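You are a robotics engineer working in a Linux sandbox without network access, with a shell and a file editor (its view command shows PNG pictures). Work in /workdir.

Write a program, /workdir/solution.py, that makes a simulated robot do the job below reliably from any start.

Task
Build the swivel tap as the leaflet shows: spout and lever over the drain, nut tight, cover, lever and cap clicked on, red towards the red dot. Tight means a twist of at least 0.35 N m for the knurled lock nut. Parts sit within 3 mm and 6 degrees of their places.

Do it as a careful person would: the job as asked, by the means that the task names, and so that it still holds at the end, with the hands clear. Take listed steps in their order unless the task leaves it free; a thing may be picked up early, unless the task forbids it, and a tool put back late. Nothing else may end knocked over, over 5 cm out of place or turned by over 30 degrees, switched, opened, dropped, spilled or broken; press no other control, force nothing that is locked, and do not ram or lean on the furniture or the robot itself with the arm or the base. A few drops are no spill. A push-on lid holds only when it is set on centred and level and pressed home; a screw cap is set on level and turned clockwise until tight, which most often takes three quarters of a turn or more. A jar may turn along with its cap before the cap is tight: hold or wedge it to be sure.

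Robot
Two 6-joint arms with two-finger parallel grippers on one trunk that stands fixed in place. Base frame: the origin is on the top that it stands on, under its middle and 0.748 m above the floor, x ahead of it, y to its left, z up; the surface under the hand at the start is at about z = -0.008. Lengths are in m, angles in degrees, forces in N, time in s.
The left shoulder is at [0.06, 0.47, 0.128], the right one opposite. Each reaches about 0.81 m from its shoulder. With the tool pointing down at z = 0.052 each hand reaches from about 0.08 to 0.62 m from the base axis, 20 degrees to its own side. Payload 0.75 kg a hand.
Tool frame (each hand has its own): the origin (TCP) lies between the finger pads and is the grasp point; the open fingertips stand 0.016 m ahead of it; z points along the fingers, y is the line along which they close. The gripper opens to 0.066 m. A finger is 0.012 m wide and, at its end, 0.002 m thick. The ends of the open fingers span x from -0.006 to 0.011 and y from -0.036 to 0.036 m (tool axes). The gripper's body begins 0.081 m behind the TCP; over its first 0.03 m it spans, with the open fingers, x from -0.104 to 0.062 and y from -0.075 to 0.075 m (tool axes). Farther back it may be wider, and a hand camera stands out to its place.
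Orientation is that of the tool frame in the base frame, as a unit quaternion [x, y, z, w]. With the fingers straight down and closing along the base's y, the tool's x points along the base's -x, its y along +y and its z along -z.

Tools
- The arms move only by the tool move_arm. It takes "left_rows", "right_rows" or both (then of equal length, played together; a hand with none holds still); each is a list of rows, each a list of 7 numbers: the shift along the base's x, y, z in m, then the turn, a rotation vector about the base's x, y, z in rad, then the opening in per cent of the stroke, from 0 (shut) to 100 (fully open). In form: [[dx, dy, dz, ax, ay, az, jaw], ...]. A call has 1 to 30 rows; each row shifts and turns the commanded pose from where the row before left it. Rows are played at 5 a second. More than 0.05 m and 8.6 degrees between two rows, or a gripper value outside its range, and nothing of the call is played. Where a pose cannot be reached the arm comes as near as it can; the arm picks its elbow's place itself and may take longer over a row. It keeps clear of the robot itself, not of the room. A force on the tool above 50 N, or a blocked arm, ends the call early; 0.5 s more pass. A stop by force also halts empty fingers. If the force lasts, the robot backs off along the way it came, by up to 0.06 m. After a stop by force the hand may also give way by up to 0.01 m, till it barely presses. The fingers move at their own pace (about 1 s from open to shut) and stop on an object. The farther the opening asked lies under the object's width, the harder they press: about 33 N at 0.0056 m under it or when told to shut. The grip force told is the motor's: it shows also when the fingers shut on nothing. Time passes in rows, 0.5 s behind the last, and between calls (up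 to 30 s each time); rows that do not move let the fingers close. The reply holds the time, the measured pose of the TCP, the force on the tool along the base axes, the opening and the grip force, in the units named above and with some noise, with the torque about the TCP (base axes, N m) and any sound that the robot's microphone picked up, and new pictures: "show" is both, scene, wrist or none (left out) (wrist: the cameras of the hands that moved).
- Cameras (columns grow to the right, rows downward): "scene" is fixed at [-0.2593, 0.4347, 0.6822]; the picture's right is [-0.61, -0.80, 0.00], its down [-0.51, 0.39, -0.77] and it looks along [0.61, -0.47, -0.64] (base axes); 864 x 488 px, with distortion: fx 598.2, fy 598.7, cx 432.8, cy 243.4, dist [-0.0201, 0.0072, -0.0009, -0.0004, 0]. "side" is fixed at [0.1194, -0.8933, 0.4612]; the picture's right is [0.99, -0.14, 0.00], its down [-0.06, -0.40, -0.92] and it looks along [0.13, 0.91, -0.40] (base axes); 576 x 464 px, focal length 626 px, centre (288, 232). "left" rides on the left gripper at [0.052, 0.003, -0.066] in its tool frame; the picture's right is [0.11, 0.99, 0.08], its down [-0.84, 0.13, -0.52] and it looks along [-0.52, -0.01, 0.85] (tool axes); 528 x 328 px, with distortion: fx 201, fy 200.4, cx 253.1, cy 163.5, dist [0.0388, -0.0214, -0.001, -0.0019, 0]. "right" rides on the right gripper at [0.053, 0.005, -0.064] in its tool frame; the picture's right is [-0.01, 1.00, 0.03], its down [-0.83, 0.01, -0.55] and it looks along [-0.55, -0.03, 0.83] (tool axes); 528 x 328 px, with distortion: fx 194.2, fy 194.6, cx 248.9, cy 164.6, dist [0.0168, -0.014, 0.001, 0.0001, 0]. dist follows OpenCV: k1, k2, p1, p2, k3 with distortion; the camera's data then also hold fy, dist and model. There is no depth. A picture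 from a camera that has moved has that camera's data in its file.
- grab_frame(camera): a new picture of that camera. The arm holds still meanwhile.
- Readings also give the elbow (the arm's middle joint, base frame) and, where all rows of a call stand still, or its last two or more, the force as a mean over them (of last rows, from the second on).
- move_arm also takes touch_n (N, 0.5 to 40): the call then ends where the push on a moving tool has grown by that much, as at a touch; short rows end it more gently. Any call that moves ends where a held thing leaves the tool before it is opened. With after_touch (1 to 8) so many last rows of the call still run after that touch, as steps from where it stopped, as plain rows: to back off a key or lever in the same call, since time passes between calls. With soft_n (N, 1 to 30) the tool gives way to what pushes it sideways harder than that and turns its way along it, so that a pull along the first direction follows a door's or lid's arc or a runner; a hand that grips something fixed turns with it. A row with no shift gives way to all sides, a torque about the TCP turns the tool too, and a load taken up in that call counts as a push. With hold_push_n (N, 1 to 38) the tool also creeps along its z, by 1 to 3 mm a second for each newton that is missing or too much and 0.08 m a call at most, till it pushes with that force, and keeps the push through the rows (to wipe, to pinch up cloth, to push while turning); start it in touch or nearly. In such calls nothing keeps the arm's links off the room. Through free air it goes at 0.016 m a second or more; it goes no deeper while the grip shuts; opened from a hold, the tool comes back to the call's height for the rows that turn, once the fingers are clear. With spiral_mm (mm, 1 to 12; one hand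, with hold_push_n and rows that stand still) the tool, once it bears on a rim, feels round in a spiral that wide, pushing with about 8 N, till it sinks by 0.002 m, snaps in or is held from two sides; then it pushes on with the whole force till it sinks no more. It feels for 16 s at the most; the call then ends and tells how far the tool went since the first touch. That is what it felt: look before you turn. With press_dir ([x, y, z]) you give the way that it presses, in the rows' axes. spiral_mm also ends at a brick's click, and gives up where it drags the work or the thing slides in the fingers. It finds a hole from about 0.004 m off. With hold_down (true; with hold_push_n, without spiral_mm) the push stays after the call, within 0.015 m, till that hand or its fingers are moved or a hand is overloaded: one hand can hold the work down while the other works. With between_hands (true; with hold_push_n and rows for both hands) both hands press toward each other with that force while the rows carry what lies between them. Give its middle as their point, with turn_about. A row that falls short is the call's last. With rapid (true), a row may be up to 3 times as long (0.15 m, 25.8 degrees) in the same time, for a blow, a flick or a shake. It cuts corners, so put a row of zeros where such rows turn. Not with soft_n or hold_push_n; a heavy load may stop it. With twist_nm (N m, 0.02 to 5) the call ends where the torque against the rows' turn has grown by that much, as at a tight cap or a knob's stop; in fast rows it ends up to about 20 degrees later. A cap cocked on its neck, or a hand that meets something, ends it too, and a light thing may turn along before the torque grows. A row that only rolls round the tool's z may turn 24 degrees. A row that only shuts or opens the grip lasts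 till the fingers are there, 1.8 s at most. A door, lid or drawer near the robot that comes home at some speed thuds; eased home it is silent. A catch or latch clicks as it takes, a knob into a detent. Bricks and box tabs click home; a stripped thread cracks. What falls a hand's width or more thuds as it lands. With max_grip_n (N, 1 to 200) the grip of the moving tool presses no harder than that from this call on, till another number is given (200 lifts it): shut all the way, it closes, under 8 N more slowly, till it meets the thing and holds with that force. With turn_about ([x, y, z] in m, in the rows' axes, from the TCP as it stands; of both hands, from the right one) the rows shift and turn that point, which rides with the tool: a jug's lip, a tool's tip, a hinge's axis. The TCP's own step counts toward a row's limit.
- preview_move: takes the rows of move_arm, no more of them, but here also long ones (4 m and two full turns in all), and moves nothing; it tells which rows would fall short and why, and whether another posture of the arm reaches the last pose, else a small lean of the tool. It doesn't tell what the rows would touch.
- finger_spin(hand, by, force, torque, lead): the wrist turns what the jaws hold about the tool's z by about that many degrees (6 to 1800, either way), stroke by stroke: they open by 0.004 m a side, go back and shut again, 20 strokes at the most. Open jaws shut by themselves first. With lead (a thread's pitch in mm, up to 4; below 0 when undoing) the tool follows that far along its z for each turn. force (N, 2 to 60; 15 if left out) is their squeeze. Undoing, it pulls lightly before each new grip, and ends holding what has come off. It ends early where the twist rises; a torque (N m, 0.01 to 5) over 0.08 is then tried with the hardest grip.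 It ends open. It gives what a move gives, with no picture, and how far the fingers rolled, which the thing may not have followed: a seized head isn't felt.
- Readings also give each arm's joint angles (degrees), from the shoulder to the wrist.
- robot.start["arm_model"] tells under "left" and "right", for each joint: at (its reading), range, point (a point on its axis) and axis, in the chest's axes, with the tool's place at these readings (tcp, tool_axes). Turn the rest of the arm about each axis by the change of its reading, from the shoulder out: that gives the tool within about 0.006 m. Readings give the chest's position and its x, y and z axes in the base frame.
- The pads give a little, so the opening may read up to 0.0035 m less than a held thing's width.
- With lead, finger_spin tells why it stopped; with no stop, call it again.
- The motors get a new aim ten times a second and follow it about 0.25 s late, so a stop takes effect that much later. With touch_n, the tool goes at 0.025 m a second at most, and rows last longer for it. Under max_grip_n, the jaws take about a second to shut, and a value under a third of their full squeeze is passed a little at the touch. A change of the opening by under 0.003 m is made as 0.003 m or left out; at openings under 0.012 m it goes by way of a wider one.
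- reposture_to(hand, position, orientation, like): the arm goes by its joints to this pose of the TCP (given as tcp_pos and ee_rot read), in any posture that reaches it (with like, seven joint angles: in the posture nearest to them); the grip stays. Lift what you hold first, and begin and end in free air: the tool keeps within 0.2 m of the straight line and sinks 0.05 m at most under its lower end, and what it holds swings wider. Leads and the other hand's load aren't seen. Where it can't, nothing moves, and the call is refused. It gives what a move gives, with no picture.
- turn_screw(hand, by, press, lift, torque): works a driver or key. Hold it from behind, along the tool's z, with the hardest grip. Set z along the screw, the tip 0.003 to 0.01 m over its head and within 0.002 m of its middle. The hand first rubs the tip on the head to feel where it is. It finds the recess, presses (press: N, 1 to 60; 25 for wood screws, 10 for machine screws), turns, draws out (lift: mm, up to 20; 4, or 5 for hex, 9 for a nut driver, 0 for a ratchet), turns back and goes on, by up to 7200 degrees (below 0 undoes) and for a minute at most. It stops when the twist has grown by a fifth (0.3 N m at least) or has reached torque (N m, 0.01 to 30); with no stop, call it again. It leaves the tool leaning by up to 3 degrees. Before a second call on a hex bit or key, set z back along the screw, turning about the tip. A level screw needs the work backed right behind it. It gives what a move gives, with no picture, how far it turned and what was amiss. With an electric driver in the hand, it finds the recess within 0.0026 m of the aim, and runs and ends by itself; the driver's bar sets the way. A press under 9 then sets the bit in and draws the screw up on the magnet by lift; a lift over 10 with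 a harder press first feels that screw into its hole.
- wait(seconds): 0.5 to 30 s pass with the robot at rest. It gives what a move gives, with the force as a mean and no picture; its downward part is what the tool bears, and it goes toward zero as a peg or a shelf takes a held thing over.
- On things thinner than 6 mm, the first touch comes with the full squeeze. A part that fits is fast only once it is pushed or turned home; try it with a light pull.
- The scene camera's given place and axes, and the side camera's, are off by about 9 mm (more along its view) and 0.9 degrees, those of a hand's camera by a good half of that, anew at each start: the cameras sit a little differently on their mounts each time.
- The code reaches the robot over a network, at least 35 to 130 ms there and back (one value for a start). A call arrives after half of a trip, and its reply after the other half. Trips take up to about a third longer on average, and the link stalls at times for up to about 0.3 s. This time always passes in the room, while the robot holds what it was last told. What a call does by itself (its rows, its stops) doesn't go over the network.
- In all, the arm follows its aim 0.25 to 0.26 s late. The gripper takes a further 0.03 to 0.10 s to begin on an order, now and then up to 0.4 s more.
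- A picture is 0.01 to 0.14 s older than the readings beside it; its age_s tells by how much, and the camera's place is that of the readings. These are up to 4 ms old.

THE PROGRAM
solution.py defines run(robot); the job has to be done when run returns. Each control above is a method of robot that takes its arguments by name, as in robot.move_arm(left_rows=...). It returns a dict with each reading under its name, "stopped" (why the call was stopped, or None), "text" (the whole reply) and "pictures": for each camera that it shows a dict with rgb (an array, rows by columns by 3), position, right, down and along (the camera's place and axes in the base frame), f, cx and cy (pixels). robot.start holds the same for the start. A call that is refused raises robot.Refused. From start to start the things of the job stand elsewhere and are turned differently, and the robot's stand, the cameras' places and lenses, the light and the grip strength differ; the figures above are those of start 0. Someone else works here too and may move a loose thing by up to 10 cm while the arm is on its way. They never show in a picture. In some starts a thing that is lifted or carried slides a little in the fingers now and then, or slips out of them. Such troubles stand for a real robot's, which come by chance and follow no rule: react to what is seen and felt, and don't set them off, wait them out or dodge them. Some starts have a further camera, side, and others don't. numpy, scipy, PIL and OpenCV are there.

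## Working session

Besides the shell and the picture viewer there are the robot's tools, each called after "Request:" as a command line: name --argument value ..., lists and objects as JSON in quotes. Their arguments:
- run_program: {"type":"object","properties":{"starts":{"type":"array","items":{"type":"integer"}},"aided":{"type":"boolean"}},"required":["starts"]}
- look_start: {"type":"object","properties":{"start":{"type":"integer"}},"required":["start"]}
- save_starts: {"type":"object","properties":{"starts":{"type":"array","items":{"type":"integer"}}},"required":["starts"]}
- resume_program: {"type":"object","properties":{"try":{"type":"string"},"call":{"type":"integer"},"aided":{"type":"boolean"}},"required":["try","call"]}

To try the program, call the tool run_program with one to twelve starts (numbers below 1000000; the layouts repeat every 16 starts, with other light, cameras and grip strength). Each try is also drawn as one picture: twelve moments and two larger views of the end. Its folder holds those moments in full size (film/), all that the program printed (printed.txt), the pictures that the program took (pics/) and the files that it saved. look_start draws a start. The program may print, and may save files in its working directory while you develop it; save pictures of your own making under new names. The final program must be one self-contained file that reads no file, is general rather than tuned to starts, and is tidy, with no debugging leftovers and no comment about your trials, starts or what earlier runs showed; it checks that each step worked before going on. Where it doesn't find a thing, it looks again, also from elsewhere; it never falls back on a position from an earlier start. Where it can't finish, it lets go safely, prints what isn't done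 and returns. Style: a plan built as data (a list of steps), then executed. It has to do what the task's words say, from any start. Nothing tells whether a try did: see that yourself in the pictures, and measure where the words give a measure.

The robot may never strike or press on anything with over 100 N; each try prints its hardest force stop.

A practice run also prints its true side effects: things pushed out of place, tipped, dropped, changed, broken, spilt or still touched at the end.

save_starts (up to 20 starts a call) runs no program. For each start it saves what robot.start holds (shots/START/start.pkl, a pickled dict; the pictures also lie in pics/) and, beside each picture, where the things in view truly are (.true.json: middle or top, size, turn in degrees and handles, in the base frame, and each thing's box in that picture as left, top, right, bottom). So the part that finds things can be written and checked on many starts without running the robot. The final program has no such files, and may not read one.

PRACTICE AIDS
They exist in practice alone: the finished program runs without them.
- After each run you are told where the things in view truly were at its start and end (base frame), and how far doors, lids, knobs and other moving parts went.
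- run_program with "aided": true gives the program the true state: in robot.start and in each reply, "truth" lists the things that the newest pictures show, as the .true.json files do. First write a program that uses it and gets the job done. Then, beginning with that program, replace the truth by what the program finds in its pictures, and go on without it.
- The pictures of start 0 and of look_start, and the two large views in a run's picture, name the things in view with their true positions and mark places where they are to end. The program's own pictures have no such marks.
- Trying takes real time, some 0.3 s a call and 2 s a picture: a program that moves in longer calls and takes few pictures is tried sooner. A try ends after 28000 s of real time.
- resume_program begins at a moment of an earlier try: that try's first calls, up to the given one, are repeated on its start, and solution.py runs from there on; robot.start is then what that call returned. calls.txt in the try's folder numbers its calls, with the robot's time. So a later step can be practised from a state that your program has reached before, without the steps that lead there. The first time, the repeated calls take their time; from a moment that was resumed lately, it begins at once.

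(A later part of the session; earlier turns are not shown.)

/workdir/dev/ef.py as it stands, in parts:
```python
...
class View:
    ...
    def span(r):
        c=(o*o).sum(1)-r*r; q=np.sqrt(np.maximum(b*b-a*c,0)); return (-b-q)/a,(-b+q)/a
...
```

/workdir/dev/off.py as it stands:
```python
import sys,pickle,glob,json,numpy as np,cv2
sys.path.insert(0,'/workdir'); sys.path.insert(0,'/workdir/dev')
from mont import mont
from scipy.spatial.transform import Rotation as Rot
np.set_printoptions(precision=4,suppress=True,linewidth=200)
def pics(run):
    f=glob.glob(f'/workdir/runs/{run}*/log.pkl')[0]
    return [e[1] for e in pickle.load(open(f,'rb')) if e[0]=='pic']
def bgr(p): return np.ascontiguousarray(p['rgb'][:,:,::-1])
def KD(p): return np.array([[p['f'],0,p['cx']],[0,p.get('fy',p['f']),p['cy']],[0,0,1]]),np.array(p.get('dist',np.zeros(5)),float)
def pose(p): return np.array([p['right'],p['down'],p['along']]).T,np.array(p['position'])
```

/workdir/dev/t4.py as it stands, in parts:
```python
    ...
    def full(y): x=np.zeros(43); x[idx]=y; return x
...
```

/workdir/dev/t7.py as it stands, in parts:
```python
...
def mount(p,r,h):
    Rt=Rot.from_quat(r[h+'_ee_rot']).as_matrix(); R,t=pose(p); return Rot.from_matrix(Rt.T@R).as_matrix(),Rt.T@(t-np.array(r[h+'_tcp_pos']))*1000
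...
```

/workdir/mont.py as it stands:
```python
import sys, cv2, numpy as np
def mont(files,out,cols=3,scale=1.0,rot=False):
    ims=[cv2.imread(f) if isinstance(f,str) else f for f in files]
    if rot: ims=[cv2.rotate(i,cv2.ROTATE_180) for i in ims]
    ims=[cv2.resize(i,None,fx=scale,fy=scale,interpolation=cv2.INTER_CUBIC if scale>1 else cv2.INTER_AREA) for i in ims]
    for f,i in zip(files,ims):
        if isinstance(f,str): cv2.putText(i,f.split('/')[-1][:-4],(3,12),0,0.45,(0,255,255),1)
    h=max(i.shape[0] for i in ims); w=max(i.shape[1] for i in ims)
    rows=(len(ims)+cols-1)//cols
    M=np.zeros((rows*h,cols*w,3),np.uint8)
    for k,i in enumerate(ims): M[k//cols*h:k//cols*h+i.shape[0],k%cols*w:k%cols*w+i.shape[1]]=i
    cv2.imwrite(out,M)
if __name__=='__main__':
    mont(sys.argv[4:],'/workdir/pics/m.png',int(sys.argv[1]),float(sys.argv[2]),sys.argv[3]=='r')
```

```bash
cd /workdir; mkdir -p src; cat > src/10_geometry.py <<'EOF'
"""Builds the swivel tap of the leaflet.

The plate and the parts are known by their edges and are measured by fitting those edges to
the pictures. The plate serves as the target on which the arms' joint readings and camera
mounts are calibrated. Poses are 4 x 4 matrices in the base frame; lengths are in metres,
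except those of shapes, which are nominal millimetres, scaled by the measured size of the kit.
"""
import itertools
from dataclasses import dataclass, replace

import cv2
import numpy as np
from scipy.optimize import least_squares
from scipy.spatial.transform import Rotation

MM = 0.001
DEG = np.pi / 180
UP = np.array([0.0, 0.0, 1.0])


class Trouble(Exception):
    """A step did not go as it should."""


# ---------------------------------------------------------------- geometry

def turn(vector):
    return Rotation.from_rotvec(np.array(vector, float)).as_matrix()


def turn_of(matrix):
    return Rotation.from_matrix(matrix[:3, :3]).as_rotvec()


def about_y(angle):
    c, s = np.cos(angle), np.sin(angle)
    return np.array([[c, 0, s], [0, 1, 0], [-s, 0, c]])


def about_z(angle):
    c, s = np.cos(angle), np.sin(angle)
    return np.array([[c, -s, 0], [s, c, 0], [0, 0, 1]])


def frame(position=(0, 0, 0), axes=np.eye(3)):
    pose = np.eye(4)
    pose[:3, :3] = axes
    pose[:3, 3] = position
    return pose


def inverse(pose):
    return frame(-pose[:3, :3].T @ pose[:3, 3], pose[:3, :3].T)


def to_world(pose, points):
    return np.asarray(points) @ pose[:3, :3].T + pose[:3, 3]


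def to_local(pose, points):
    return (np.asarray(points) - pose[:3, 3]) @ pose[:3, :3]


def raised(pose, height):
    return frame(UP * height) @ pose


def step_pose(step):
    """The pose of a six-vector: shift, then rotation vector."""
    return frame(step[:3], turn(step[3:]))


def pose_step(pose):
    return np.r_[pose[:3, 3], turn_of(pose)]


def gap(pose, goal):
    """Shift and rotation vector, in base axes, that lead from pose to goal."""
    return np.r_[goal[:3, 3] - pose[:3, 3], turn_of(goal[:3, :3] @ pose[:3, :3].T)]


def between(pose, goal, share):
    step = gap(pose, goal) * share
    return frame(pose[:3, 3] + step[:3], turn(step[3:]) @ pose[:3, :3])


def heading(pose):
    return np.arctan2(pose[1, 0], pose[0, 0])


def lean(pose):
    return np.arccos(np.clip(pose[2, 2], -1, 1))


def wrap(angle):
    return (angle + np.pi) % (2 * np.pi) - np.pi


def length(vectors):
    return np.linalg.norm(vectors, axis=-1)


def spread(shift_mm, turn_deg):
    """A six-vector from millimetres and degrees, each one number or three."""
    return np.r_[np.ones(3) * shift_mm * MM, np.ones(3) * turn_deg * DEG]


def lattice(*axes):
    return np.stack(np.meshgrid(*axes, indexing="ij"), -1).reshape(-1, len(axes))


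EOF
cat > src/20_shapes.py <<'EOF'
# ---------------------------------------------------------------- shapes

def arc(radius, z, x=0.0, y=0.0, span=(0, 360), pitch=2.5):
    """Points and tangents along a level circle."""
    count = max(int((span[1] - span[0]) * DEG * radius / pitch), 4)
    angle = (span[0] + (span[1] - span[0]) * (np.arange(count) + 0.5) / count) * DEG
    c, s = np.cos(angle), np.sin(angle)
    return np.stack([x + radius * c, y + radius * s, z + 0 * c, -s, c, 0 * c], 1)


def line(start, end, pitch=2.5):
    """Points and tangents along a straight edge."""
    way = np.subtract(end, start, dtype=float)
    count = max(int(length(way) / pitch), 2)
    points = start + way * ((np.arange(count) + 0.5) / count)[:, None]
    return np.hstack([points, np.tile(way / length(way), (count, 1))])


def mirrored(*edges):
    edges = np.vstack(edges)
    return np.vstack([edges, edges * [1, -1, 1, 1, -1, 1]])


def slab_span(start, way, low, high):
    """Where rays enter and leave the space between two bounds."""
    way = np.where(np.abs(way) < 1e-9, 1e-9, way)
    first, second = (low - start) / way, (high - start) / way
    return np.minimum(first, second), np.maximum(first, second)


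@dataclass
class Tube:
    """An upright cylinder, hollow if it has a bore."""
    radius: float
    low: float
    high: float
    bore: float = 0.0
    outlined: bool = True

    def outline(self, eye):
        distance = length(eye[:2])
        if not self.outlined or distance < 1.3 * self.radius:
            return []
        sides = np.arctan2(eye[1], eye[0]) + np.array([-1, 1]) * np.arccos(self.radius / distance)
        feet = self.radius * np.stack([np.cos(sides), np.sin(sides)], 1)
        return [line((*foot, self.low + 1), (*foot, self.high - 1)) for foot in feet]

    def hides(self, points, eye, margin):
        way = eye - points
        a = (way[:, :2] ** 2).sum(1) + 1e-9
        b = (way[:, :2] * points[:, :2]).sum(1)

        def crossing(radius):
            root = np.sqrt(np.maximum(b * b - a * ((points[:, :2] ** 2).sum(1) - radius ** 2), 0))
            return (-b - root) / a, (-b + root) / a

        enter, leave = crossing(self.radius + margin)
        first, last = slab_span(points[:, 2], way[:, 2], self.low - margin, self.high + margin)
        enter, leave = np.maximum(enter, first).clip(0, 1), np.minimum(leave, last).clip(0, 1)
        hidden = leave > enter
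        if self.bore > max(margin, 0):
            first, last = crossing(self.bore - margin)
            hidden &= (enter < first) | (leave > last)
        return hidden

    def distance(self, points):
        out = length(points[..., :2]) - self.radius
        over = np.maximum(points[..., 2] - self.high, self.low - points[..., 2])
        return np.hypot(out.clip(0), over.clip(0)) + np.maximum(out, over).clip(None, 0)


@dataclass
class Block:
    """A box between two corners."""
    low: tuple
    high: tuple

    def outline(self, eye):
        return []

    def hides(self, points, eye, margin):
        low, high = np.subtract(self.low, margin), np.add(self.high, margin)
        first, last = slab_span(points, eye - points, low, high)
        return last.min(1).clip(0, 1) > first.max(1).clip(0, 1)

    def distance(self, points):
        out = np.maximum(points - self.high, self.low - points)
        return length(out.clip(0)) + out.max(-1).clip(None, 0)


@dataclass(eq=False)
class Shape:
    name: str
    edges: list
    solids: list


@dataclass(eq=False)
class Thing:
    """A shape at a pose; unit is the true length of its nominal millimetre."""
    shape: Shape
    pose: np.ndarray
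    unit: float

    @property
    def position(self):
        return self.pose[:3, 3]

    def at(self, pose):
        return replace(self, pose=pose)

    def world(self, points):
        return to_world(self.pose, np.asarray(points) * self.unit)

    def local(self, points):
        return to_local(self.pose, points) / self.unit

    def hides(self, points, eye, margin):
        points, eye = self.local(points), self.local(eye)
        hidden = np.zeros(len(points), bool)
        for solid in self.shape.solids:
            hidden |= solid.hides(points, eye, margin)
        return hidden

    def distance(self, points):
        points = self.local(points)
        return np.min([solid.distance(points) for solid in self.shape.solids], 0) * self.unit

    def edges(self, eye, others=()):
        """Points and tangents of the edges that can be seen from eye."""
        outlines = [edge for solid in self.shape.solids for edge in solid.outline(self.local(eye))]
        edges = np.vstack(self.shape.edges + outlines)
        points = self.world(edges[:, :3])
        hidden = self.hides(points, eye, -0.3)
        for other in others:
            hidden |= other.hides(points, eye, 1.0) & (other.distance(points) > 1.5 * MM)
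            hidden |= other.hides(points, eye, -0.3)
        return points[~hidden], edges[~hidden, 3:] @ self.pose[:3, :3].T


PLATE_THICKNESS = 10.0
DOT = np.array([-20.0, 48.0, 0.2])
DRAIN = np.array([-118.0, 0.0, 2.0])

PLATE = Shape(
    "plate",
    [mirrored(line((-155, 69.5, 0), (44, 69.5, 0), 5), arc(8.8, DOT[2], *DOT[:2])),
     line((-159.6, -64, 0), (-159.6, 64, 0), 5), line((49, -64, 0), (49, 64, 0), 5),
     arc(14.7, DRAIN[2], DRAIN[0], pitch=3), arc(21.9, 0.5, DRAIN[0], pitch=4),
     arc(26.9, 35.8, pitch=4), arc(15.5, 102.5, span=(-160, 160))],
    [Block((-159.6, -69.5, -PLATE_THICKNESS), (49, 69.5, 0)), Tube(33, 0, 4, outlined=False),
     Tube(26.9, 0, 35.8, outlined=False), Tube(20.45, 36, 88), Tube(18, 88, 102.5, 15.5, False)])


def finger_shape(width):
    """The straight outlines of both fingers in the tool frame, at an opening of width metres."""
    y = width / 2 / MM
    edges = [line((9.54, y + 0.53, 14), (17.0, y + 18.73, -25), 1.5)]
    if width > 25 * MM:
        edges += [line((8, y - 0.2, 15), (0, y - 0.2, 15), 1.3),
                  line((-1, y - 0.2, 15), (-18.8, y + 4.66, -35), 1.8)]
    return Shape("fingers", [mirrored(*edges)], [])


def finger_outlines(width):
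    """Polygons in the tool frame that cover the fingers as their own camera sees them."""
    corners = np.array([(-23.5, 6, -48), (-1, -0.2, 15), (9.2, -0.2, 15), (19.5, 25.5, -39),
                        (21, 70, -38), (-10, 70, -60)]) * MM + [0, width / 2, 0]
    outline = np.vstack([np.linspace(a, b, 12) for a, b in zip(corners, corners[1:])])
    return outline, outline * [1, -1, 1]


EOF
cat > src/30_vision.py <<'EOF'
# ---------------------------------------------------------------- pictures

class View:
    """A picture with its lens, the camera's pose and a mask of the pixels free of fingers."""

    def __init__(self, picture):
        self.rgb = np.asarray(picture["rgb"])[..., :3].astype(np.float32)
        self.focal = np.array([picture["f"], picture.get("fy", picture["f"])])
        self.centre = np.array([picture["cx"], picture["cy"]])
        self.distortion = np.array(picture.get("dist", np.zeros(5)), float)
        axes = np.array([picture["right"], picture["down"], picture["along"]]).T
        self.pose = frame(picture["position"], turn(turn_of(axes)))
        self.mask = np.zeros(self.rgb.shape[:2], np.uint8)
        self.mask[3:-3, 3:-3] = 1
        self.arm = self.joints = self.width = None

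    @property
    def eye(self):
        return self.pose[:3, 3]

    def project(self, points):
        """Pixels of base-frame points; what lies far out of view lands far off the picture."""
        local = to_local(self.pose, points)
        depth = np.maximum(local[..., 2], 0.1 * length(local) + 1e-9)
        x, y = local[..., 0] / depth, local[..., 1] / depth
        k1, k2, p1, p2, k3 = self.distortion
        square = np.minimum(x * x + y * y, 3.0)
        gain = 1 + square * (k1 + square * (k2 + square * k3))
        bent = np.stack([x * gain + 2 * p1 * x * y + p2 * (square + 2 * x * x),
                         y * gain + p1 * (square + 2 * y * y) + 2 * p2 * x * y], -1)
        return bent * self.focal + self.centre

    def shows(self, pixels):
        rows, columns = self.mask.shape
        index = np.round(pixels).astype(int)
        return self.mask[index[..., 1].clip(0, rows - 1), index[..., 0].clip(0, columns - 1)] > 0

    def sample(self, pixels, image=None, method=cv2.INTER_LINEAR):
        """Values of the picture, or of an image of its size, at a table of pixels."""
        image = self.rgb if image is None else image
        return cv2.remap(image, pixels.astype(np.float32), None, method,
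                         borderMode=cv2.BORDER_REPLICATE)

    def colours(self, points):
        return self.sample(self.project(points)[None])[0]

    def mask_fingers(self, tool):
        for outline in finger_outlines(self.width):
            polygon = np.round(self.project(to_world(tool, outline))).astype(np.int32)
            cv2.fillPoly(self.mask, [polygon], 0)
            cv2.polylines(self.mask, [polygon], True, 0, 5)

    def outline(self, thing, others=()):
        """Points, pixels and picture normals of the edges of thing that should show here."""
        points, tangents = thing.edges(self.eye, others)
        pixels = self.project(points)
        along = self.project(points + tangents * 0.1 * MM) - pixels
        normals = along[:, ::-1] * [1, -1] / (length(along)[:, None] + 1e-12)
        shown = self.shows(pixels)
        return points[shown], pixels[shown], normals[shown]

    def nearest_edges(self, pixels, normals, reach):
        """Offset along each normal to the likeliest colour edge, and that edge's contrast."""
        offsets = np.arange(-reach - 1.5, reach + 1.6, 0.5)
        across = pixels[:, None] + normals[:, None] * offsets[:, None]
        along = (normals[:, ::-1] * [-1, 1])[:, None]
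        profile = sum(self.sample(across + side * along, method=cv2.INTER_CUBIC)
                      for side in (-1, 0, 1)) / 3
        slope = length(profile[:, 4:] + profile[:, 3:-1] - profile[:, 1:-3] - profile[:, :-4]) / 3
        before, here, after, offsets = slope[:, :-2], slope[:, 1:-1], slope[:, 2:], offsets[3:-3]
        merit = here * (here >= before) * (here >= after) * np.exp(-(offsets / reach) ** 2)
        best = np.arange(len(pixels)), merit.argmax(1)
        bend = np.minimum(before[best] - 2 * here[best] + after[best], -1e-6)
        fine = (0.25 * (before[best] - after[best]) / bend).clip(-0.5, 0.5)
        return offsets[best[1]] + fine, here[best] * (merit[best] > 0)


@dataclass
class Fit:
    """A thing fitted to pictures. The covariance is that of a step in the pivot's frame."""
    thing: Thing
    covariance: np.ndarray
    matched: int
    shown: int

    @property
    def share(self):
        return self.matched / max(self.shown, 1)


def fit_edges(views, thing, freedom, reaches=(4, 2.5, 1.5), others=(), pivot=None):
    """Moves thing until its edges lie on those of the pictures.

    freedom is the expected size of the step, axis by axis, in the frame of the pivot.
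    """
    pivot = thing.pose if pivot is None else pivot
    relative = inverse(pivot) @ thing.pose
    prior = np.diag(np.maximum(freedom, 1e-7) ** -2.0)
    step, information, matched, shown = np.zeros(6), prior, 0, 0
    for reach in reaches:
        slopes, misses, shown = [np.zeros((0, 6))], [np.zeros(0)], 0
        for view in views:
            points, pixels, normals = view.outline(thing, others)
            if not len(points):
                continue
            shown += len(points)
            offsets, contrast = view.nearest_edges(pixels, normals, reach)
            moved = view.project(points[:, None] + 1e-5 * pivot[:3, :3].T) - pixels[:, None]
            pull = (moved * normals[:, None]).sum(2) / 1e-5
            lever = to_local(pivot, points) - step[:3]
            slopes.append(np.hstack([pull, np.cross(lever, pull)])[contrast > 4])
            misses.append(offsets[contrast > 4])
        slopes, misses = np.vstack(slopes), np.concatenate(misses)
        change = np.zeros(6)
        for softness in reach * np.array([1, 0.6, 0.4, 0.25, 0.25]):
            weights = 1 / (softness ** 2 + (misses - slopes @ change) ** 2)
            information = slopes.T * weights @ slopes + prior
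            change = np.linalg.solve(information, slopes.T * weights @ misses - prior @ step)
        step = step + change
        thing = thing.at(pivot @ step_pose(step) @ relative)
        matched = int((np.abs(misses - slopes @ change) < 0.7).sum())
    return Fit(thing, np.linalg.inv(information), matched, shown)


def edge_field(rgb, blur=1.0):
    """For each pixel the direction of its edge, as a doubled angle, weighted by its clearness."""
    smooth = cv2.GaussianBlur(rgb, (0, 0), 0.8)
    gx, gy = cv2.Sobel(smooth, -1, 1, 0) / 8, cv2.Sobel(smooth, -1, 0, 1) / 8
    xx, yy, xy = (gx * gx).sum(2), (gy * gy).sum(2), (gx * gy).sum(2)
    field = np.dstack([xx - yy, 2 * xy]) / (xx + yy + 40)[..., None]
    return cv2.GaussianBlur(field, (0, 0), blur)


def doubled(normals):
    x, y = normals[..., 0], normals[..., 1]
    return np.stack([x * x - y * y, 2 * x * y], -1)


def fit_mount(views, mount):
    """The camera's pose in the tool frame, from where the fingers show in its pictures."""
    fingers = Thing(finger_shape(views[0].width), inverse(mount), MM)
    copies = []
    for view in views:
        copy = View.__new__(View)
        vars(copy).update(vars(view), pose=np.eye(4), mask=np.pad(view.mask[3:-3, 3:-3] | 1, 3))
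        copies.append(copy)
    first = copies[0]
    light = cv2.GaussianBlur(np.mean([np.log(v.rgb.max(2) + 20) for v in views], 0), (0, 0), 1.5)
    edges = fingers.shape.edges[0][::3]
    points = fingers.world(edges[:, :3])
    pixels = first.project(points)
    along = first.project(fingers.world(edges[:, :3] + 0.1 * edges[:, 3:])) - pixels
    normals = along[:, ::-1] * [1, -1] / length(along)[:, None]
    middles = np.outer(np.sign(edges[:, 1]), [0, views[0].width / 2 / MM + 6, 0]) + [4, 0, -10]
    normals *= np.sign(((pixels - first.project(fingers.world(middles))) * normals).sum(1))[:, None]
    shifts = lattice(*[np.arange(-21, 21.1, 1.5) * MM] * 3)
    pixels = first.project(points + shifts[:, None])
    contrast = (first.sample(pixels + 3 * normals, light)
                - first.sample(pixels - 3 * normals, light))
    best = (np.tanh(2 * contrast) * first.shows(pixels)).sum(1).argmax()
    return fit_edges(copies, fingers.at(frame(shifts[best]) @ fingers.pose), spread(5, 0.5),
                     (6, 4, 2.5, 1.5), pivot=np.eye(4))


class Chart:
    """A level grid on which pictures are laid out as seen from above."""

    def __init__(self, low, high, pitch):
        self.low, self.pitch = np.array(low, float), pitch
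        axes = [np.arange(a, b, pitch) for a, b in zip(low, high)]
        self.places = np.stack(np.meshgrid(*axes), -1)

    def points(self, height):
        return np.dstack([self.places, np.full(self.places.shape[:2], height)])

    def lay_out(self, view, height):
        pixels = view.project(self.points(height))
        return view.sample(pixels), view.shows(pixels)

    def peaks(self, score, count, apart):
        """The best cells of score, as (value, place), no two of them near each other."""
        score, found = score.copy(), []
        for _ in range(count):
            cell = np.unravel_index(score.argmax(), score.shape)
            found.append((score[cell], self.places[cell]))
            score[length(self.places - self.places[cell]) < apart] = -np.inf
        return found


def spot_strength(image, radius):
    """How far a disc of that radius stands out from its ground on every side."""
    inner = cv2.GaussianBlur(image, (0, 0), radius / 2.5)
    size = int(1.9 * radius)
    ring = cv2.circle(np.zeros((2 * size + 1,) * 2, np.uint8), (size, size), size, 1)
    return inner - cv2.dilate(inner, ring) * 0.5 - cv2.filter2D(inner, -1, ring / ring.sum()) * 0.5


def find_plate(view, unit=MM):
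    """Looks for the two dots and the drain; gives the plate's fit and the red dot's side."""
    chart = Chart((0.0, -0.4), (0.65, 0.45), 2 * MM)
    rgb, shown = chart.lay_out(view, 0.0)
    red, green, blue = np.log(rgb + 10).transpose(2, 0, 1)
    reds = chart.peaks(spot_strength(red - green, 4.5) * shown, 5, 20 * MM)
    blues = chart.peaks(spot_strength(blue - red, 4.5) * shown, 5, 20 * MM)
    drains = chart.peaks(spot_strength(-green, 8) * shown, 12, 30 * MM)
    best = None
    for (_, one), (_, other), (_, drain) in itertools.product(reds, blues, drains):
        ahead, across = (one + other) / 2 - drain, one - other
        if not (0.07 < length(ahead) < 0.13 and 0.075 < length(across) < 0.125
                and abs(ahead @ across) < 0.2 * length(ahead) * length(across)):
            continue
        side = np.sign(ahead[0] * across[1] - ahead[1] * across[0])
        axes = about_z(np.arctan2(ahead[1], ahead[0]))
        plate = Thing(PLATE, frame(np.r_[drain, 0] - axes @ DRAIN * unit, axes), unit)
        marks = np.array([DOT * [1, side, 1], DOT * [1, -side, 1], DRAIN])
        seen = view.project(np.c_[[one, other, drain], np.zeros(3)])

        def misses(step):
            pixels = view.project(plate.at(plate.pose @ step_pose(step)).world(marks))
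            return np.r_[(pixels - seen).ravel(), step / spread(50, (3, 3, 10))]

        plate = plate.at(plate.pose @ step_pose(least_squares(misses, np.zeros(6)).x))
        fit = fit_edges([view], plate, spread(20, 4), (7, 5, 4, 2.5, 1.5))
        if fit.share > 0.6 and fit.matched > 120 and (not best or fit.matched > best[0].matched):
            best = fit, side
    return best


EOF
cat > src/40_arm.py <<'EOF'
# ---------------------------------------------------------------- arms

UPPER_ARM, ELBOW_SET = np.hypot(0.3, 0.06), np.arctan2(0.06, 0.3)
FOREARM, HAND = 0.3, 0.1998
JOINT_LOW = np.array([-170, -95, 30, -100, 12, -171]) * DEG
JOINT_HIGH = np.array([170, 67, 165, 100, 123, 171]) * DEG
FRICTION = np.array([0.38, 0.62, 0.45, 0.25, 0.15, 0.42]) * DEG  # how far a joint trails its aim
JITTER = np.array([0.12, 0.2, 0.28, 0.2, 0.2, 0.18]) * DEG  # how exactly a moved joint stops
STROKE = 0.066


class Blocked(Trouble):
    """A move ended early."""


def sag(joints):
    """How far gravity draws the joints from their aim."""
    upper, fore = np.sin(joints[1] + ELBOW_SET), np.sin(joints[1] + joints[2])
    return np.array([0, 1.1 * upper + 0.56 * fore, 0.5 * fore, 0, 0, 0]) * DEG


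class Arm:
    """One arm. Joints are as its motors read them; tool poses are corrected by the calibration."""

    def __init__(self, robot, name):
        self.robot, self.name = robot, name
        start = robot.start
        self.shoulder = np.add(start["arm_model"][name]["point"][1], start["chest position"])
        self.offsets = np.zeros(6)
        self.lead = np.zeros(6)  # how far the aim is ahead of each joint, within its friction
        self.jaw = 100.0
        self.take_in(start)
        self.told_mount = inverse(self.chain(self.joints)) @ View(start["pictures"][name]).pose
        self.mount = self.told_mount

    def chain(self, joints):
        waist = about_z(joints[0])
        upper = waist @ about_y(joints[1] + ELBOW_SET)
        fore = waist @ about_y(joints[1] + joints[2])
        hand = fore @ about_z(joints[3]) @ about_y(joints[4]) @ about_z(joints[5])
        reach = upper[:, 2] * UPPER_ARM + fore[:, 2] * FOREARM + hand[:, 2] * HAND
        return frame(self.shoulder + reach, hand)

    def unchain(self, pose):
        wrist = pose[:3, 3] - pose[:3, 2] * HAND - self.shoulder
        cosine = (wrist @ wrist - UPPER_ARM ** 2 - FOREARM ** 2) / (2 * UPPER_ARM * FOREARM)
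        bend = np.arccos(np.clip(cosine, -1, 1))
        waist = np.arctan2(wrist[1], wrist[0])
        upper = (np.arctan2(length(wrist[:2]), wrist[2])
                 - np.arctan2(FOREARM * np.sin(bend), UPPER_ARM + FOREARM * np.cos(bend)))
        hand = (about_z(waist) @ about_y(upper + bend)).T @ pose[:3, :3]
        return np.array([waist, upper - ELBOW_SET, bend + ELBOW_SET,
                         np.arctan2(hand[1, 2], hand[0, 2]), np.arccos(np.clip(hand[2, 2], -1, 1)),
                         np.arctan2(hand[2, 1], -hand[2, 0])])

    def tool_at(self, joints):
        return self.chain(joints + self.offsets)

    def joints_for(self, tool):
        joints = self.unchain(tool) - self.offsets
        return np.r_[joints[:5], wrap(joints[5])]

    def room(self, tool):
        """How far the joints stay from their limits at that pose; below zero it is out of reach."""
        joints = self.joints_for(tool)
        return min((joints - JOINT_LOW).min(), (JOINT_HIGH - joints).min())

    @property
    def tool(self):
        return self.tool_at(self.joints)

    def jacobian(self, point):
        """The motion of a pose that rides with the tool, for a turn of each joint."""
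        here = self.tool @ point
        return np.stack([gap(here, self.tool_at(self.joints + nudge) @ point) / 1e-5
                         for nudge in 1e-5 * np.eye(6)], 1)

    def take_in(self, reply):
        def reading(key):
            return np.array(reply[f"{self.name}_{key}"], float)

        axes = Rotation.from_quat(reading("ee_rot")).as_matrix()
        self.joints = self.unchain(frame(reading("tcp_pos"), axes))
        self.width, self.squeeze = float(reading("width")), float(reading("finger_force"))
        self.force, self.torque = reading("wrist_force"), reading("wrist_torque")
        self.said = reply["text"]
        return reply

    def view_of(self, picture):
        view = View(picture)
        view.arm, view.width = self, self.width
        view.joints = self.joints = self.unchain(view.pose @ inverse(self.told_mount))
        self.correct(view)
        return view

    def correct(self, view):
        """Gives a view of this hand the pose and mask that the present calibration implies."""
        tool = self.tool_at(view.joints)
        view.pose = tool @ self.mount
        view.mask[3:-3, 3:-3] = 1
        view.mask_fingers(tool)

    def look(self):
        return self.view_of(self.robot.grab_frame(camera=self.name)["pictures"][self.name])

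    def send(self, steps, **options):
        """Plays six-vector steps as rows."""
        rows = [[*map(float, step), float(self.jaw)] for step in steps]
        for first in range(0, len(rows), 30):
            chunk = {f"{self.name}_rows": rows[first:first + 30]}
            reply = self.take_in(self.robot.move_arm(**chunk, **options))
            if reply["stopped"]:
                self.lead = np.zeros(6)
                raise Blocked(reply["stopped"])

    def aim_through(self, aims, **options):
        """Leads the motors' aim through these joint values, from where it is now."""
        poses = [self.chain(aim - sag(aim)) for aim in [self.joints + self.lead, *aims]]
        self.send([gap(a, b) for a, b in zip(poses, poses[1:])], **options)
        self.lead = aims[-1] - self.joints

    def follow(self, path, **options):
        """Follows joint values with the aim leading by the friction, then lets the joints rest."""
        aims, lead, last = [], self.lead.clip(-FRICTION, FRICTION), self.joints
        for joints in path:
            lead = np.where(np.abs(joints - last) > 1e-5, np.sign(joints - last) * FRICTION, lead)
            aims.append(joints + lead)
            last = joints
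        self.aim_through(aims + [aims[-1]] * 2 + [last], **options)
        self.lead = (0.3 * self.lead).clip(-FRICTION, FRICTION)

    def straight(self, start, goal, pace):
        """Joint values along a straight line of the tool, pace metres apart."""
        step = gap(start, goal)
        count = int(max(length(step[:3]) / pace, length(step[3:]) / (5 * DEG))) + 1
        poses = [between(start, goal, (row + 1) / count) for row in range(count)]
        if min(map(self.room, poses)) < min(self.room(start), 0) - 3 * DEG:
            raise Trouble(f"the {self.name} arm cannot reach {np.round(goal[:3, 3], 3)}")
        return [self.joints_for(pose) for pose in poses]

    def sweep(self, start, goal, pace):
        """Joint values along a straight line of the joints."""
        way = length(self.tool_at(goal)[:3, 3] - self.tool_at(start)[:3, 3])
        change = np.abs(goal - start)
        swing = change[[0, 3, 5]].sum() + abs((goal - start)[[1, 2, 4]].sum())
        count = int(max(way / pace, swing / (6 * DEG), change[:3].max() / (3.5 * DEG))) + 1
        return list(np.linspace(start, goal, count + 1)[1:])

    def move(self, goal, pace=15 * MM, **options):
        self.follow(self.straight(self.tool, goal, pace), **options)

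    def settle(self, goal, tolerance, point=np.eye(4), tries=12):
        """Nudges as few joints as it can until a pose that rides with the tool is at goal."""
        choices = [list(c) for n in range(1, 7) for c in itertools.combinations(range(6), n)]
        for _ in range(tries):
            miss = gap(self.tool @ point, goal) / tolerance
            if np.abs(miss).max() < 1:
                return True
            effect = self.jacobian(point) / tolerance[:, None]
            plans = []
            for moved in choices:
                change = np.zeros(6)
                change[moved] = np.linalg.lstsq(effect[:, moved], miss, rcond=None)[0]
                scatter = ((effect[:, moved] * JITTER[moved]) ** 2).sum()
                plans.append((((miss - effect @ change) ** 2).sum() + 0.07 * scatter, change))
            self.follow([self.joints + min(plans, key=lambda plan: plan[0])[1]])
        return False

    def set_jaw(self, width, **options):
        self.jaw = float(np.clip(100 * width / STROKE, 0, 100))
        self.send(np.zeros((2, 6)), **options)


EOF
cat > src/50_calib.py <<'EOF'
# ---------------------------------------------------------------- calibration

OFFSET_SPREAD = np.array([0.3, 0.5, 0.7, 1.0, 4.0, 4.0]) * DEG


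def whitener(covariance):
    return np.linalg.inv(np.linalg.cholesky(covariance))


def carried_over(covariance, pose):
    """The covariance of a step taken in the frame of pose, as one taken in the outer frame."""
    axes = pose[:3, :3]
    change = np.block([[axes, np.cross(pose[:3, 3], axes.T).T], [np.zeros((3, 3)), axes]])
    return change @ covariance @ change.T


class Calibration:
    """The plate's pose and size, joint offsets and camera mounts that explain all sightings."""

    def __init__(self, arms, plate):
        self.arms, self.plate = arms, plate
        self.sightings = []
        self.mounts = {}

    def add_fingers(self, arm, views):
        fit = fit_mount(views, arm.told_mount)
        if fit.share > 0.5:
            arm.mount = inverse(fit.thing.pose)
            covariance = 4 * len(views) * fit.covariance + np.diag(spread(0.15, 0.1) ** 2)
        else:
            arm.mount, covariance = arm.told_mount, np.diag(spread(6, 0.6) ** 2)
        self.mounts[arm] = arm.mount, whitener(covariance)

    def add_plate(self, view, fit):
        seen = inverse(view.pose) @ fit.thing.pose
        play = carried_over(np.diag(spread(0.3, 0.1) ** 2), inverse(seen))
        self.sightings.append((view.arm, view.joints, seen[:3, 3] / fit.thing.unit, seen[:3, :3],
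                               whitener(4 * fit.covariance + play)))

    def solve(self):
        def adopt(values):
            self.plate = Thing(PLATE, frame(values[:3], about_z(values[3])), values[4] * MM)
            for arm, own in zip(self.arms, values[5:].reshape(-1, 12)):
                arm.offsets, arm.mount = own[:6].copy(), self.mounts[arm][0] @ step_pose(own[6:])

        def misses(values):
            adopt(values)
            terms = [[(values[4] - 1) / 0.08, values[2] / 0.02]]
            for arm, own in zip(self.arms, values[5:].reshape(-1, 12)):
                terms += [own[:6] / OFFSET_SPREAD, self.mounts[arm][1] @ own[6:]]
            for arm, joints, place, axes, weight in self.sightings:
                seen = arm.tool_at(joints) @ arm.mount @ frame(place * self.plate.unit, axes)
                miss = weight @ pose_step(inverse(seen) @ self.plate.pose)
                terms.append(miss / (1 + miss @ miss / 25) ** 0.3)
            return np.concatenate(terms)

        start = [self.plate.position, [heading(self.plate.pose), self.plate.unit / MM]]
        for arm in self.arms:
            start += [arm.offsets, pose_step(inverse(self.mounts[arm][0]) @ arm.mount)]
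        result = least_squares(misses, np.concatenate(start), x_scale=0.01, max_nfev=40)
        adopt(result.x)
        return result


EOF
cat > build.sh <<'EOF'
#!/bin/sh
# usage: build.sh [dev files appended]
cd /workdir; cat src/*.py > dev/core.py; cat dev/core.py "$@" > solution.py; python3 -m py_compile solution.py
EOF
chmod +x build.sh; ./build.sh; cat > dev/t9.py <<'EOF'
from off import *
from core import *
import time
class FR: pass
SC=[1.0691,1.0402,0.964,1.0776,0.9295,0.9368,1.0029,0.9684,1.041,0.9942,0.9295,0.999,0.9432,0.9798,1.0212,1.0483]
for i in range(32):
    r=FR(); r.start=s=pickle.load(open(f'/workdir/shots/{i}/start.pkl','rb')); o=f'{i} '; t=time.time()
    for c in ('scene','side','left','right'):
        if c in('left','right'):
            a=Arm(r,c); v=a.view_of(s['pictures'][c]); f=fit_mount([v],a.told_mount); a.mount=inverse(f.thing.pose); a.correct(v); o+=f' [{f.share:.2f}]'
        else: v=View(s['pictures'][c])
        b=find_plate(v,SC[i%16]*MM)
        o+=f' | {b[0].share:.2f} {b[0].matched} {np.round(b[0].thing.position,3)} {heading(b[0].thing.pose)/DEG:.0f} {b[1]:.0f}' if b else ' | none'
        if b and c=='side': o+=f' r={length(b[0].thing.position[:2]-[.06,.47]):.3f}'
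    print(o,f'{time.time()-t:.1f}')
EOF
python3 dev/t9.py
```

```text
0  | 0.96 315 [0.384 0.079 0.014] 10 1 | 0.88 288 [0.383 0.056 0.001] 10 1 r=0.525 [0.94] | 0.98 240 [0.397 0.053 0.009] 14 1 [0.97] | 0.95 279 [ 0.395  0.057 -0.002] 13 1 0.7
1  | 0.94 307 [ 0.365  0.072 -0.002] -8 1 | none [0.95] | none [1.00] | none 0.6
2  | 0.93 306 [ 0.349 -0.035  0.007] -13 1 | none [0.91] | 0.90 214 [ 0.367 -0.007 -0.004] -10 1 [1.00] | none 0.6
3  | 0.99 327 [ 0.321 -0.024  0.   ] -4 1 | none [0.93] | 0.98 257 [ 0.326 -0.014  0.001] -4 1 [0.98] | none 0.6
4  | none | none [0.95] | 0.99 229 [0.406 0.052 0.006] -5 1 [1.00] | 0.97 317 [0.395 0.052 0.009] -2 1 0.6
5  | 0.92 303 [0.359 0.018 0.019] 2 1 | none [0.99] | 0.97 264 [ 0.365  0.017 -0.   ] 0 1 [1.00] | 0.99 323 [ 0.363  0.006 -0.004] 4 1 0.7
6  | 0.91 300 [0.367 0.114 0.011] 6 1 | none [0.84] | 0.98 321 [0.316 0.075 0.032] 1 1 [0.92] | none 0.6
7  | 0.92 300 [0.293 0.056 0.004] -8 1 | 0.82 269 [0.294 0.052 0.001] -7 1 r=0.479 [0.84] | none [0.99] | none 0.6
8  | 0.95 313 [0.29  0.045 0.01 ] -1 1 | 0.91 297 [ 0.274  0.023 -0.001] -2 1 r=0.495 [0.92] | none [0.98] | none 0.7
9  | 0.95 314 [0.377 0.037 0.012] -16 1 | 0.89 290 [0.357 0.046 0.013] -14 1 r=0.518 [0.92] | 0.86 281 [0.374 0.052 0.003] -13 1 [1.00] | none 0.6
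10  | none | 0.86 281 [0.317 0.034 0.002] -9 1 r=0.506 [0.95] | 0.98 318 [ 0.345  0.042 -0.005] -11 1 [0.98] | 0.91 273 [ 0.356  0.011 -0.006] -10 1 0.6
11  | 0.98 324 [0.322 0.125 0.007] 9 1 | 0.85 273 [0.308 0.089 0.006] 8 1 r=0.455 [0.73] | none [0.98] | none 0.6
12  | none | 0.86 280 [ 0.325 -0.023  0.014] -14 1 r=0.559 [0.92] | none [1.00] | 0.89 241 [ 0.303 -0.021  0.003] -15 1 0.6
13  | 0.96 316 [ 0.32  -0.082 -0.014] -2 1 | none [0.94] | none [0.95] | 0.93 286 [ 0.328 -0.113 -0.002] -3 1 0.6
14  | 0.98 323 [ 0.33  -0.033  0.008] 8 1 | 0.94 307 [ 0.312 -0.049  0.004] 7 1 r=0.576 [0.80] | none [1.00] | 0.93 221 [ 0.324 -0.049  0.007] 6 1 0.6
15  | 0.95 315 [ 0.281  0.078 -0.004] 9 1 | 0.94 306 [ 0.284  0.065 -0.003] 10 1 r=0.462 [0.94] | 0.96 258 [0.3   0.067 0.005] 11 1 [1.00] | none 0.5
16  | 0.96 316 [ 0.372  0.06  -0.015] 9 1 | 0.88 289 [ 0.381  0.072 -0.012] 9 1 r=0.511 [0.88] | 0.98 259 [0.389 0.051 0.014] 13 1 [0.98] | 0.91 235 [ 0.392  0.056 -0.003] 13 1 0.7
17  | none | 0.90 293 [0.376 0.088 0.003] -7 1 r=0.496 [0.94] | 0.97 319 [ 0.367  0.092 -0.004] -6 1 [0.98] | 0.99 281 [0.38  0.074 0.007] -12 1 0.6
18  | 0.95 316 [ 0.34  -0.019  0.01 ] -12 1 | none [0.95] | 0.97 294 [ 0.367 -0.007 -0.004] -10 1 [1.00] | none 0.6
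19  | 0.95 311 [ 0.304 -0.016  0.011] -5 1 | none [0.90] | 0.98 258 [ 0.326 -0.016  0.001] -4 1 [0.98] | 0.96 254 [ 0.297 -0.015  0.005] -7 1 0.6
20  | 0.91 299 [0.393 0.036 0.009] -5 1 | 0.91 298 [0.404 0.041 0.018] -5 1 r=0.550 [0.94] | 0.98 249 [0.407 0.053 0.005] -5 1 [0.99] | none 0.6
21  | 0.92 283 [ 0.368 -0.007  0.004] 3 1 | none [0.96] | 0.98 299 [ 0.365  0.018 -0.   ] 0 1 [1.00] | 0.95 223 [ 0.362  0.006 -0.006] 4 1 0.6
22  | 0.96 318 [0.384 0.133 0.014] 6 1 | none [0.88] | none [0.87] | none 0.6
23  | 0.96 316 [ 0.293  0.038 -0.013] -7 1 | none [0.90] | none [0.98] | none 0.6
24  | none | 0.94 318 [0.285 0.041 0.016] -2 1 r=0.484 [0.84] | none [0.99] | none 0.6
25  | 0.80 264 [ 0.342  0.031 -0.005] -15 1 | none [1.00] | none [0.99] | 0.95 268 [0.35  0.044 0.006] -14 1 0.6
26  | none | 0.92 300 [0.32  0.033 0.006] -9 1 r=0.508 [0.95] | 0.99 317 [ 0.344  0.042 -0.005] -11 1 [0.99] | none 0.5
27  | 0.92 302 [0.315 0.107 0.003] 7 1 | 0.91 288 [0.31  0.102 0.018] 9 1 r=0.445 [0.81] | 0.93 242 [0.308 0.119 0.022] 8 1 [1.00] | none 0.6
28  | 0.90 294 [ 0.335 -0.028  0.007] -14 1 | 0.87 284 [ 0.326 -0.033  0.009] -14 1 r=0.569 [0.96] | 0.93 299 [ 0.341 -0.005 -0.012] -14 1 [1.00] | none 0.6
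29  | 0.95 311 [ 0.322 -0.088 -0.003] -3 1 | none [0.97] | none [0.99] | 0.94 241 [ 0.328 -0.113 -0.002] -3 1 0.5
30  | 0.89 296 [ 0.335 -0.073  0.023] 7 1 | 0.94 305 [ 0.305 -0.049  0.006] 7 1 r=0.574 [0.79] | 0.92 272 [ 0.312 -0.06   0.009] 6 1 [0.99] | none 0.6
31  | 0.95 314 [0.279 0.078 0.013] 10 1 | 0.95 311 [ 0.288  0.066 -0.002] 10 1 r=0.464 [0.98] | none [0.95] | none 0.5
```

```bash
cd /workdir; cat > src/60_cell.py <<'EOF'
# ---------------------------------------------------------------- the work place

DOWN = np.diag([-1.0, 1.0, -1.0])
SURVEY = [(0.30, 0.45, -90), (0.38, 0.30, 0), (0.26, 0.30, 0), (0.16, 0.30, -90),
          (0.13, 0.20, 0), (0.24, 0.18, -90)]  # x, y and heading of the left hand
PLATE_VIEWS = [(0, 40, 0, 0.40), (0, 20, 25, 0.31), (-70, 20, 0, 0.28), (-140, 25, 0, 0.28),
               (0, 10, 0, 0.27), (140, 25, 0, 0.28), (70, 20, 0, 0.28), (0, 20, -25, 0.31)]


def hand_axes(arm, place, roll, outward=0.0, sideways=0.0):
    """Fingers down over place, rolled and leaning with respect to the line from the shoulder."""
    way = place[:2] - arm.shoulder[:2]
    bearing = about_z(np.arctan2(way[1], way[0]))
    return bearing @ turn([sideways, -outward, 0]) @ about_z(roll) @ DOWN


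def viewpoint(arm, target, axes, distance):
    """The tool pose with these axes whose camera sees target past the fingertips."""
    sight = np.array([-0.2, 0.0, 0.98]) * distance
    return frame(target - axes @ (arm.mount[:3, 3] + sight), axes)


class Cell:
    def __init__(self, robot):
        self.robot = robot
        self.arms = [Arm(robot, "left"), Arm(robot, "right")]
        self.views = []

    def park(self, arm):
        side = np.sign(arm.shoulder[1])
        goal = frame((0.27, side * 0.46, 0.28), DOWN)
        arm.follow(arm.sweep(arm.joints, arm.joints_for(goal), 30 * MM))

    def fixed_views(self):
        names = [name for name in ("scene", "side") if name in self.robot.start["pictures"]]
        return [View(self.robot.grab_frame(camera=name)["pictures"][name]) for name in names]

    def survey(self):
        for arm in self.arms:
            self.park(arm)
        self.fixed = self.fixed_views()
        self.calibration = calibration = Calibration(self.arms, None)
        for arm in self.arms:
            side, views = np.sign(arm.shoulder[1]), []
            for x, y, yaw in SURVEY:
                goal = frame((x, side * y, 0.26), about_z(side * yaw * DEG) @ DOWN)
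                arm.follow(arm.sweep(arm.joints, arm.joints_for(goal), 30 * MM))
                views.append(arm.look())
            calibration.add_fingers(arm, views)
            for view in views:
                arm.correct(view)
            if calibration.plate is None:
                found = [f for f in map(find_plate, self.fixed + views) if f]
                calibration.plate = found[0][0].thing
            middle = calibration.plate.world([-50, 0, 0]) * [1, 1, 0]
            for roll, outward, sideways, distance in PLATE_VIEWS:
                for more in range(0, 40, 5):
                    axes = hand_axes(arm, middle, roll * DEG, (outward + more) * DEG, sideways * DEG)
                    goal = viewpoint(arm, middle, axes, distance)
                    goal[2, 3] = max(goal[2, 3], 0.19)
                    if arm.room(goal) > 3 * DEG:
                        arm.follow(arm.sweep(arm.joints, arm.joints_for(goal), 30 * MM))
                        views.append(arm.look())
                        break
            self.park(arm)
            self.views += views
        for view in self.views:
            found = find_plate(view)
            if found:
                calibration.add_plate(view, found[0])
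        self.result = calibration.solve()
        for view in self.views:
            view.arm.correct(view)


EOF
cat > dev/dbg.py <<'EOF'
import pickle, time
np.set_printoptions(precision=4,suppress=True,linewidth=200)
class Rec:
    """records every call"""
    def __init__(s,robot): s._r=robot; s.start=robot.start; s.Refused=robot.Refused; s.log=[('start',{},robot.start)]
    def __getattr__(s,n):
        def f(**k):
            r=getattr(s._r,n)(**k); s.log.append((n,k,r))
            e=' | '.join(l for l in r['text'].split('\n') if not l.startswith(('left_','right_','chest','time_s','taken')) and 'joints allow' not in l and 'mean' not in l)
            if e: print(f'   [{len(s.log)-1}]>>',e[:400])
            return r
        return f
    def save(s): pickle.dump(s.log,open('rec.pkl','wb'))
EOF
cat > dev/e5.py <<'EOF'
def run(robot):
    r=Rec(robot)
    try:
        c=Cell(r); c.survey(); k=c.calibration
        print(len(c.views),len(k.sightings),'cost',round(c.result.cost,1),k.plate.position,round(heading(k.plate.pose)/DEG,2),round(k.plate.unit/MM,4))
        if TEST:
          a=c.arms[0]; p=k.plate.position+[0,0,0.16]; rng=np.random.default_rng(0); o=[]
          a.follow(a.sweep(a.joints,a.joints_for(frame(p+[0,0,0.03],hand_axes(a,p,0,15*DEG))),0.03))
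          for i in range(16):
            g=frame(p+rng.normal(0,0.004,3),hand_axes(a,p,rng.normal(0,0.1),15*DEG)); a.move(g); e0=gap(a.tool,g)/spread(1,1); n=len(r.log)
            ok=a.settle(g,spread((0.35,0.35,1),0.6)); print(np.round(e0,1),ok,len(r.log)-n,np.round(gap(a.tool,g)/spread(1,1),1),a.force)
    finally: r.save()
TEST=True
EOF
./build.sh dev/dbg.py dev/e5.py
```

```text
(no output)
```

Request:
run_program --starts '[0]' --aided true

```text
start 0: the program ran to its end; ended at 381 s after 213 calls; force stops 0; side effects: none; picture: runs/008_start0/film.png
truly, at the start (base frame, m): slide ring middle [0.326, 0.245, -0.004], turned 76.0 degrees; chrome spout middle [0.47, 0.144, 0.013], turned -174.0 degrees; slide ring middle [0.191, 0.221, -0.004], turned 60.0 degrees; tap cartridge middle [0.197, -0.017, 0.024], turned 19.0 degrees; knurled lock nut middle [0.23, -0.279, 0.0], turned -34.0 degrees; dome cover middle [0.325, -0.37, 0.005], turned 65.0 degrees; tap lever middle [0.403, -0.095, 0.007], turned -150.0 degrees; index cap middle [0.371, -0.249, -0.003], turned -52.0 degrees; leaflet middle [0.64, 0.093, 0.131], turned -81.0 degrees
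truly, at the end (base frame, m): slide ring middle [0.326, 0.245, -0.004], turned 76.0 degrees; chrome spout middle [0.47, 0.144, 0.013], turned -174.0 degrees; slide ring middle [0.191, 0.221, -0.004], turned 60.0 degrees; tap cartridge middle [0.197, -0.017, 0.024], turned 19.0 degrees; knurled lock nut middle [0.23, -0.279, 0.0], turned -34.0 degrees; dome cover middle [0.325, -0.37, 0.005], turned 65.0 degrees; tap lever middle [0.403, -0.095, 0.007], turned -150.0 degrees; index cap middle [0.371, -0.249, -0.003], turned -52.0 degrees; leaflet middle [0.64, 0.093, 0.131], turned -81.0 degrees
truly, parts that move: plumbing toolbox lid turns from 0 (shut) to 105 (open) degrees: -0 at the start, -0 to -0 on the way, -0 at the end
28 19 cost 54.0 [0.378  0.0653 0.0022] 10.19 1.0711
[-0.7 -0.4 -1.7 -0.3  0.1  0.3] False 12 [-1.5  0.4  0.4 -0.3 -0.   0. ] [ 1.6 -1.4 -0.3]
[ 1.5 -0.5  0.6 -0.  -0.4 -0.1] True 3 [ 0.2 -0.3  0.4 -0.   0.   0.1] [-1.8  1.9 -1.6]
[-0.5  0.2 -2.1  0.3  0.5  0.2] True 2 [-0.3  0.1  0.1  0.   0.2 -0.1] [ 1.6 -1.4 -0.9]
[ 1.4  1.6  1.8  0.  -0.1  0.2] False 12 [-0.  -0.1  0.4 -0.  -0.  -0.1] [-2.6  1.9 -1.6]
[-0.1  1.4 -0.3  0.2 -0.3 -0.1] True 1 [-0.3 -0.2 -0.1 -0.2 -0.2  0.1] [-0.1  0.2 -0.6]
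[ 1.  -0.4  2.9 -0.1 -0.1  0.1] False 12 [-0.1  0.7  0.6 -0.1  0.   0.2] [ 4.2 -4.3  0.4]
[-0.  -1.7 -3.9  0.1  0.2 -0.1] False 12 [ 0.1  0.5 -0.4  0.4 -0.1 -0.1] [ 1.1 -2.9  0.4]
[-0.7  0.2  0.6 -0.   0.4  0.1] False 12 [-0.6  0.6 -0.7  0.2  0.4 -0.1] [ 3.2 -2.6  1.5]
[ 1.2 -0.1  1.2 -0.2  0.   0.1] True 10 [-0.3  0.3 -0.3  0.1  0.3 -0.4] [ 1.1 -2.7 -0.1]
[ 0.1  0.2 -1.7  0.2  0.1  0. ] False 12 [-0.9  0.8 -0.8  0.1  0.1  0.1] [ 0.6 -0.7 -0.7]
[-1.3  1.9  1.3  0.2 -0.2  0.1] True 9 [-0.2  0.2  0.1 -0.1 -0.3 -0.1] [ 3.7 -4.6  1.7]
[ 1.  -3.  -0.1 -0.4 -0.1 -0.3] True 2 [-0.1  0.2  0.2  0.4  0.2 -0.2] [ 2.6 -3.3  1.1]
[ 0.1  0.4 -0.6  0.1 -0.   0.3] True 8 [-0.2 -0.1  0.3 -0.1 -0.1 -0. ] [ 0.   0.9 -0.8]
[-0.6 -0.5  0.9 -0.1  0.1 -0.2] False 12 [ 0.1  0.7 -0.8  0.2  0.   0. ] [ 1.5 -1.3  0.3]
[ 0.3 -1.6  0.7 -0.4 -0.2 -0. ] True 5 [-0.3 -0.2  0.2  0.   0.1 -0. ] [ 1.1 -1.3  0.9]
[-0.5 -0.3  0.8 -0.2 -0.1 -0.1] True 8 [ 0.1  0.   0.4 -0.1 -0.   0. ] [ 1.  -1.4 -0.6]
```

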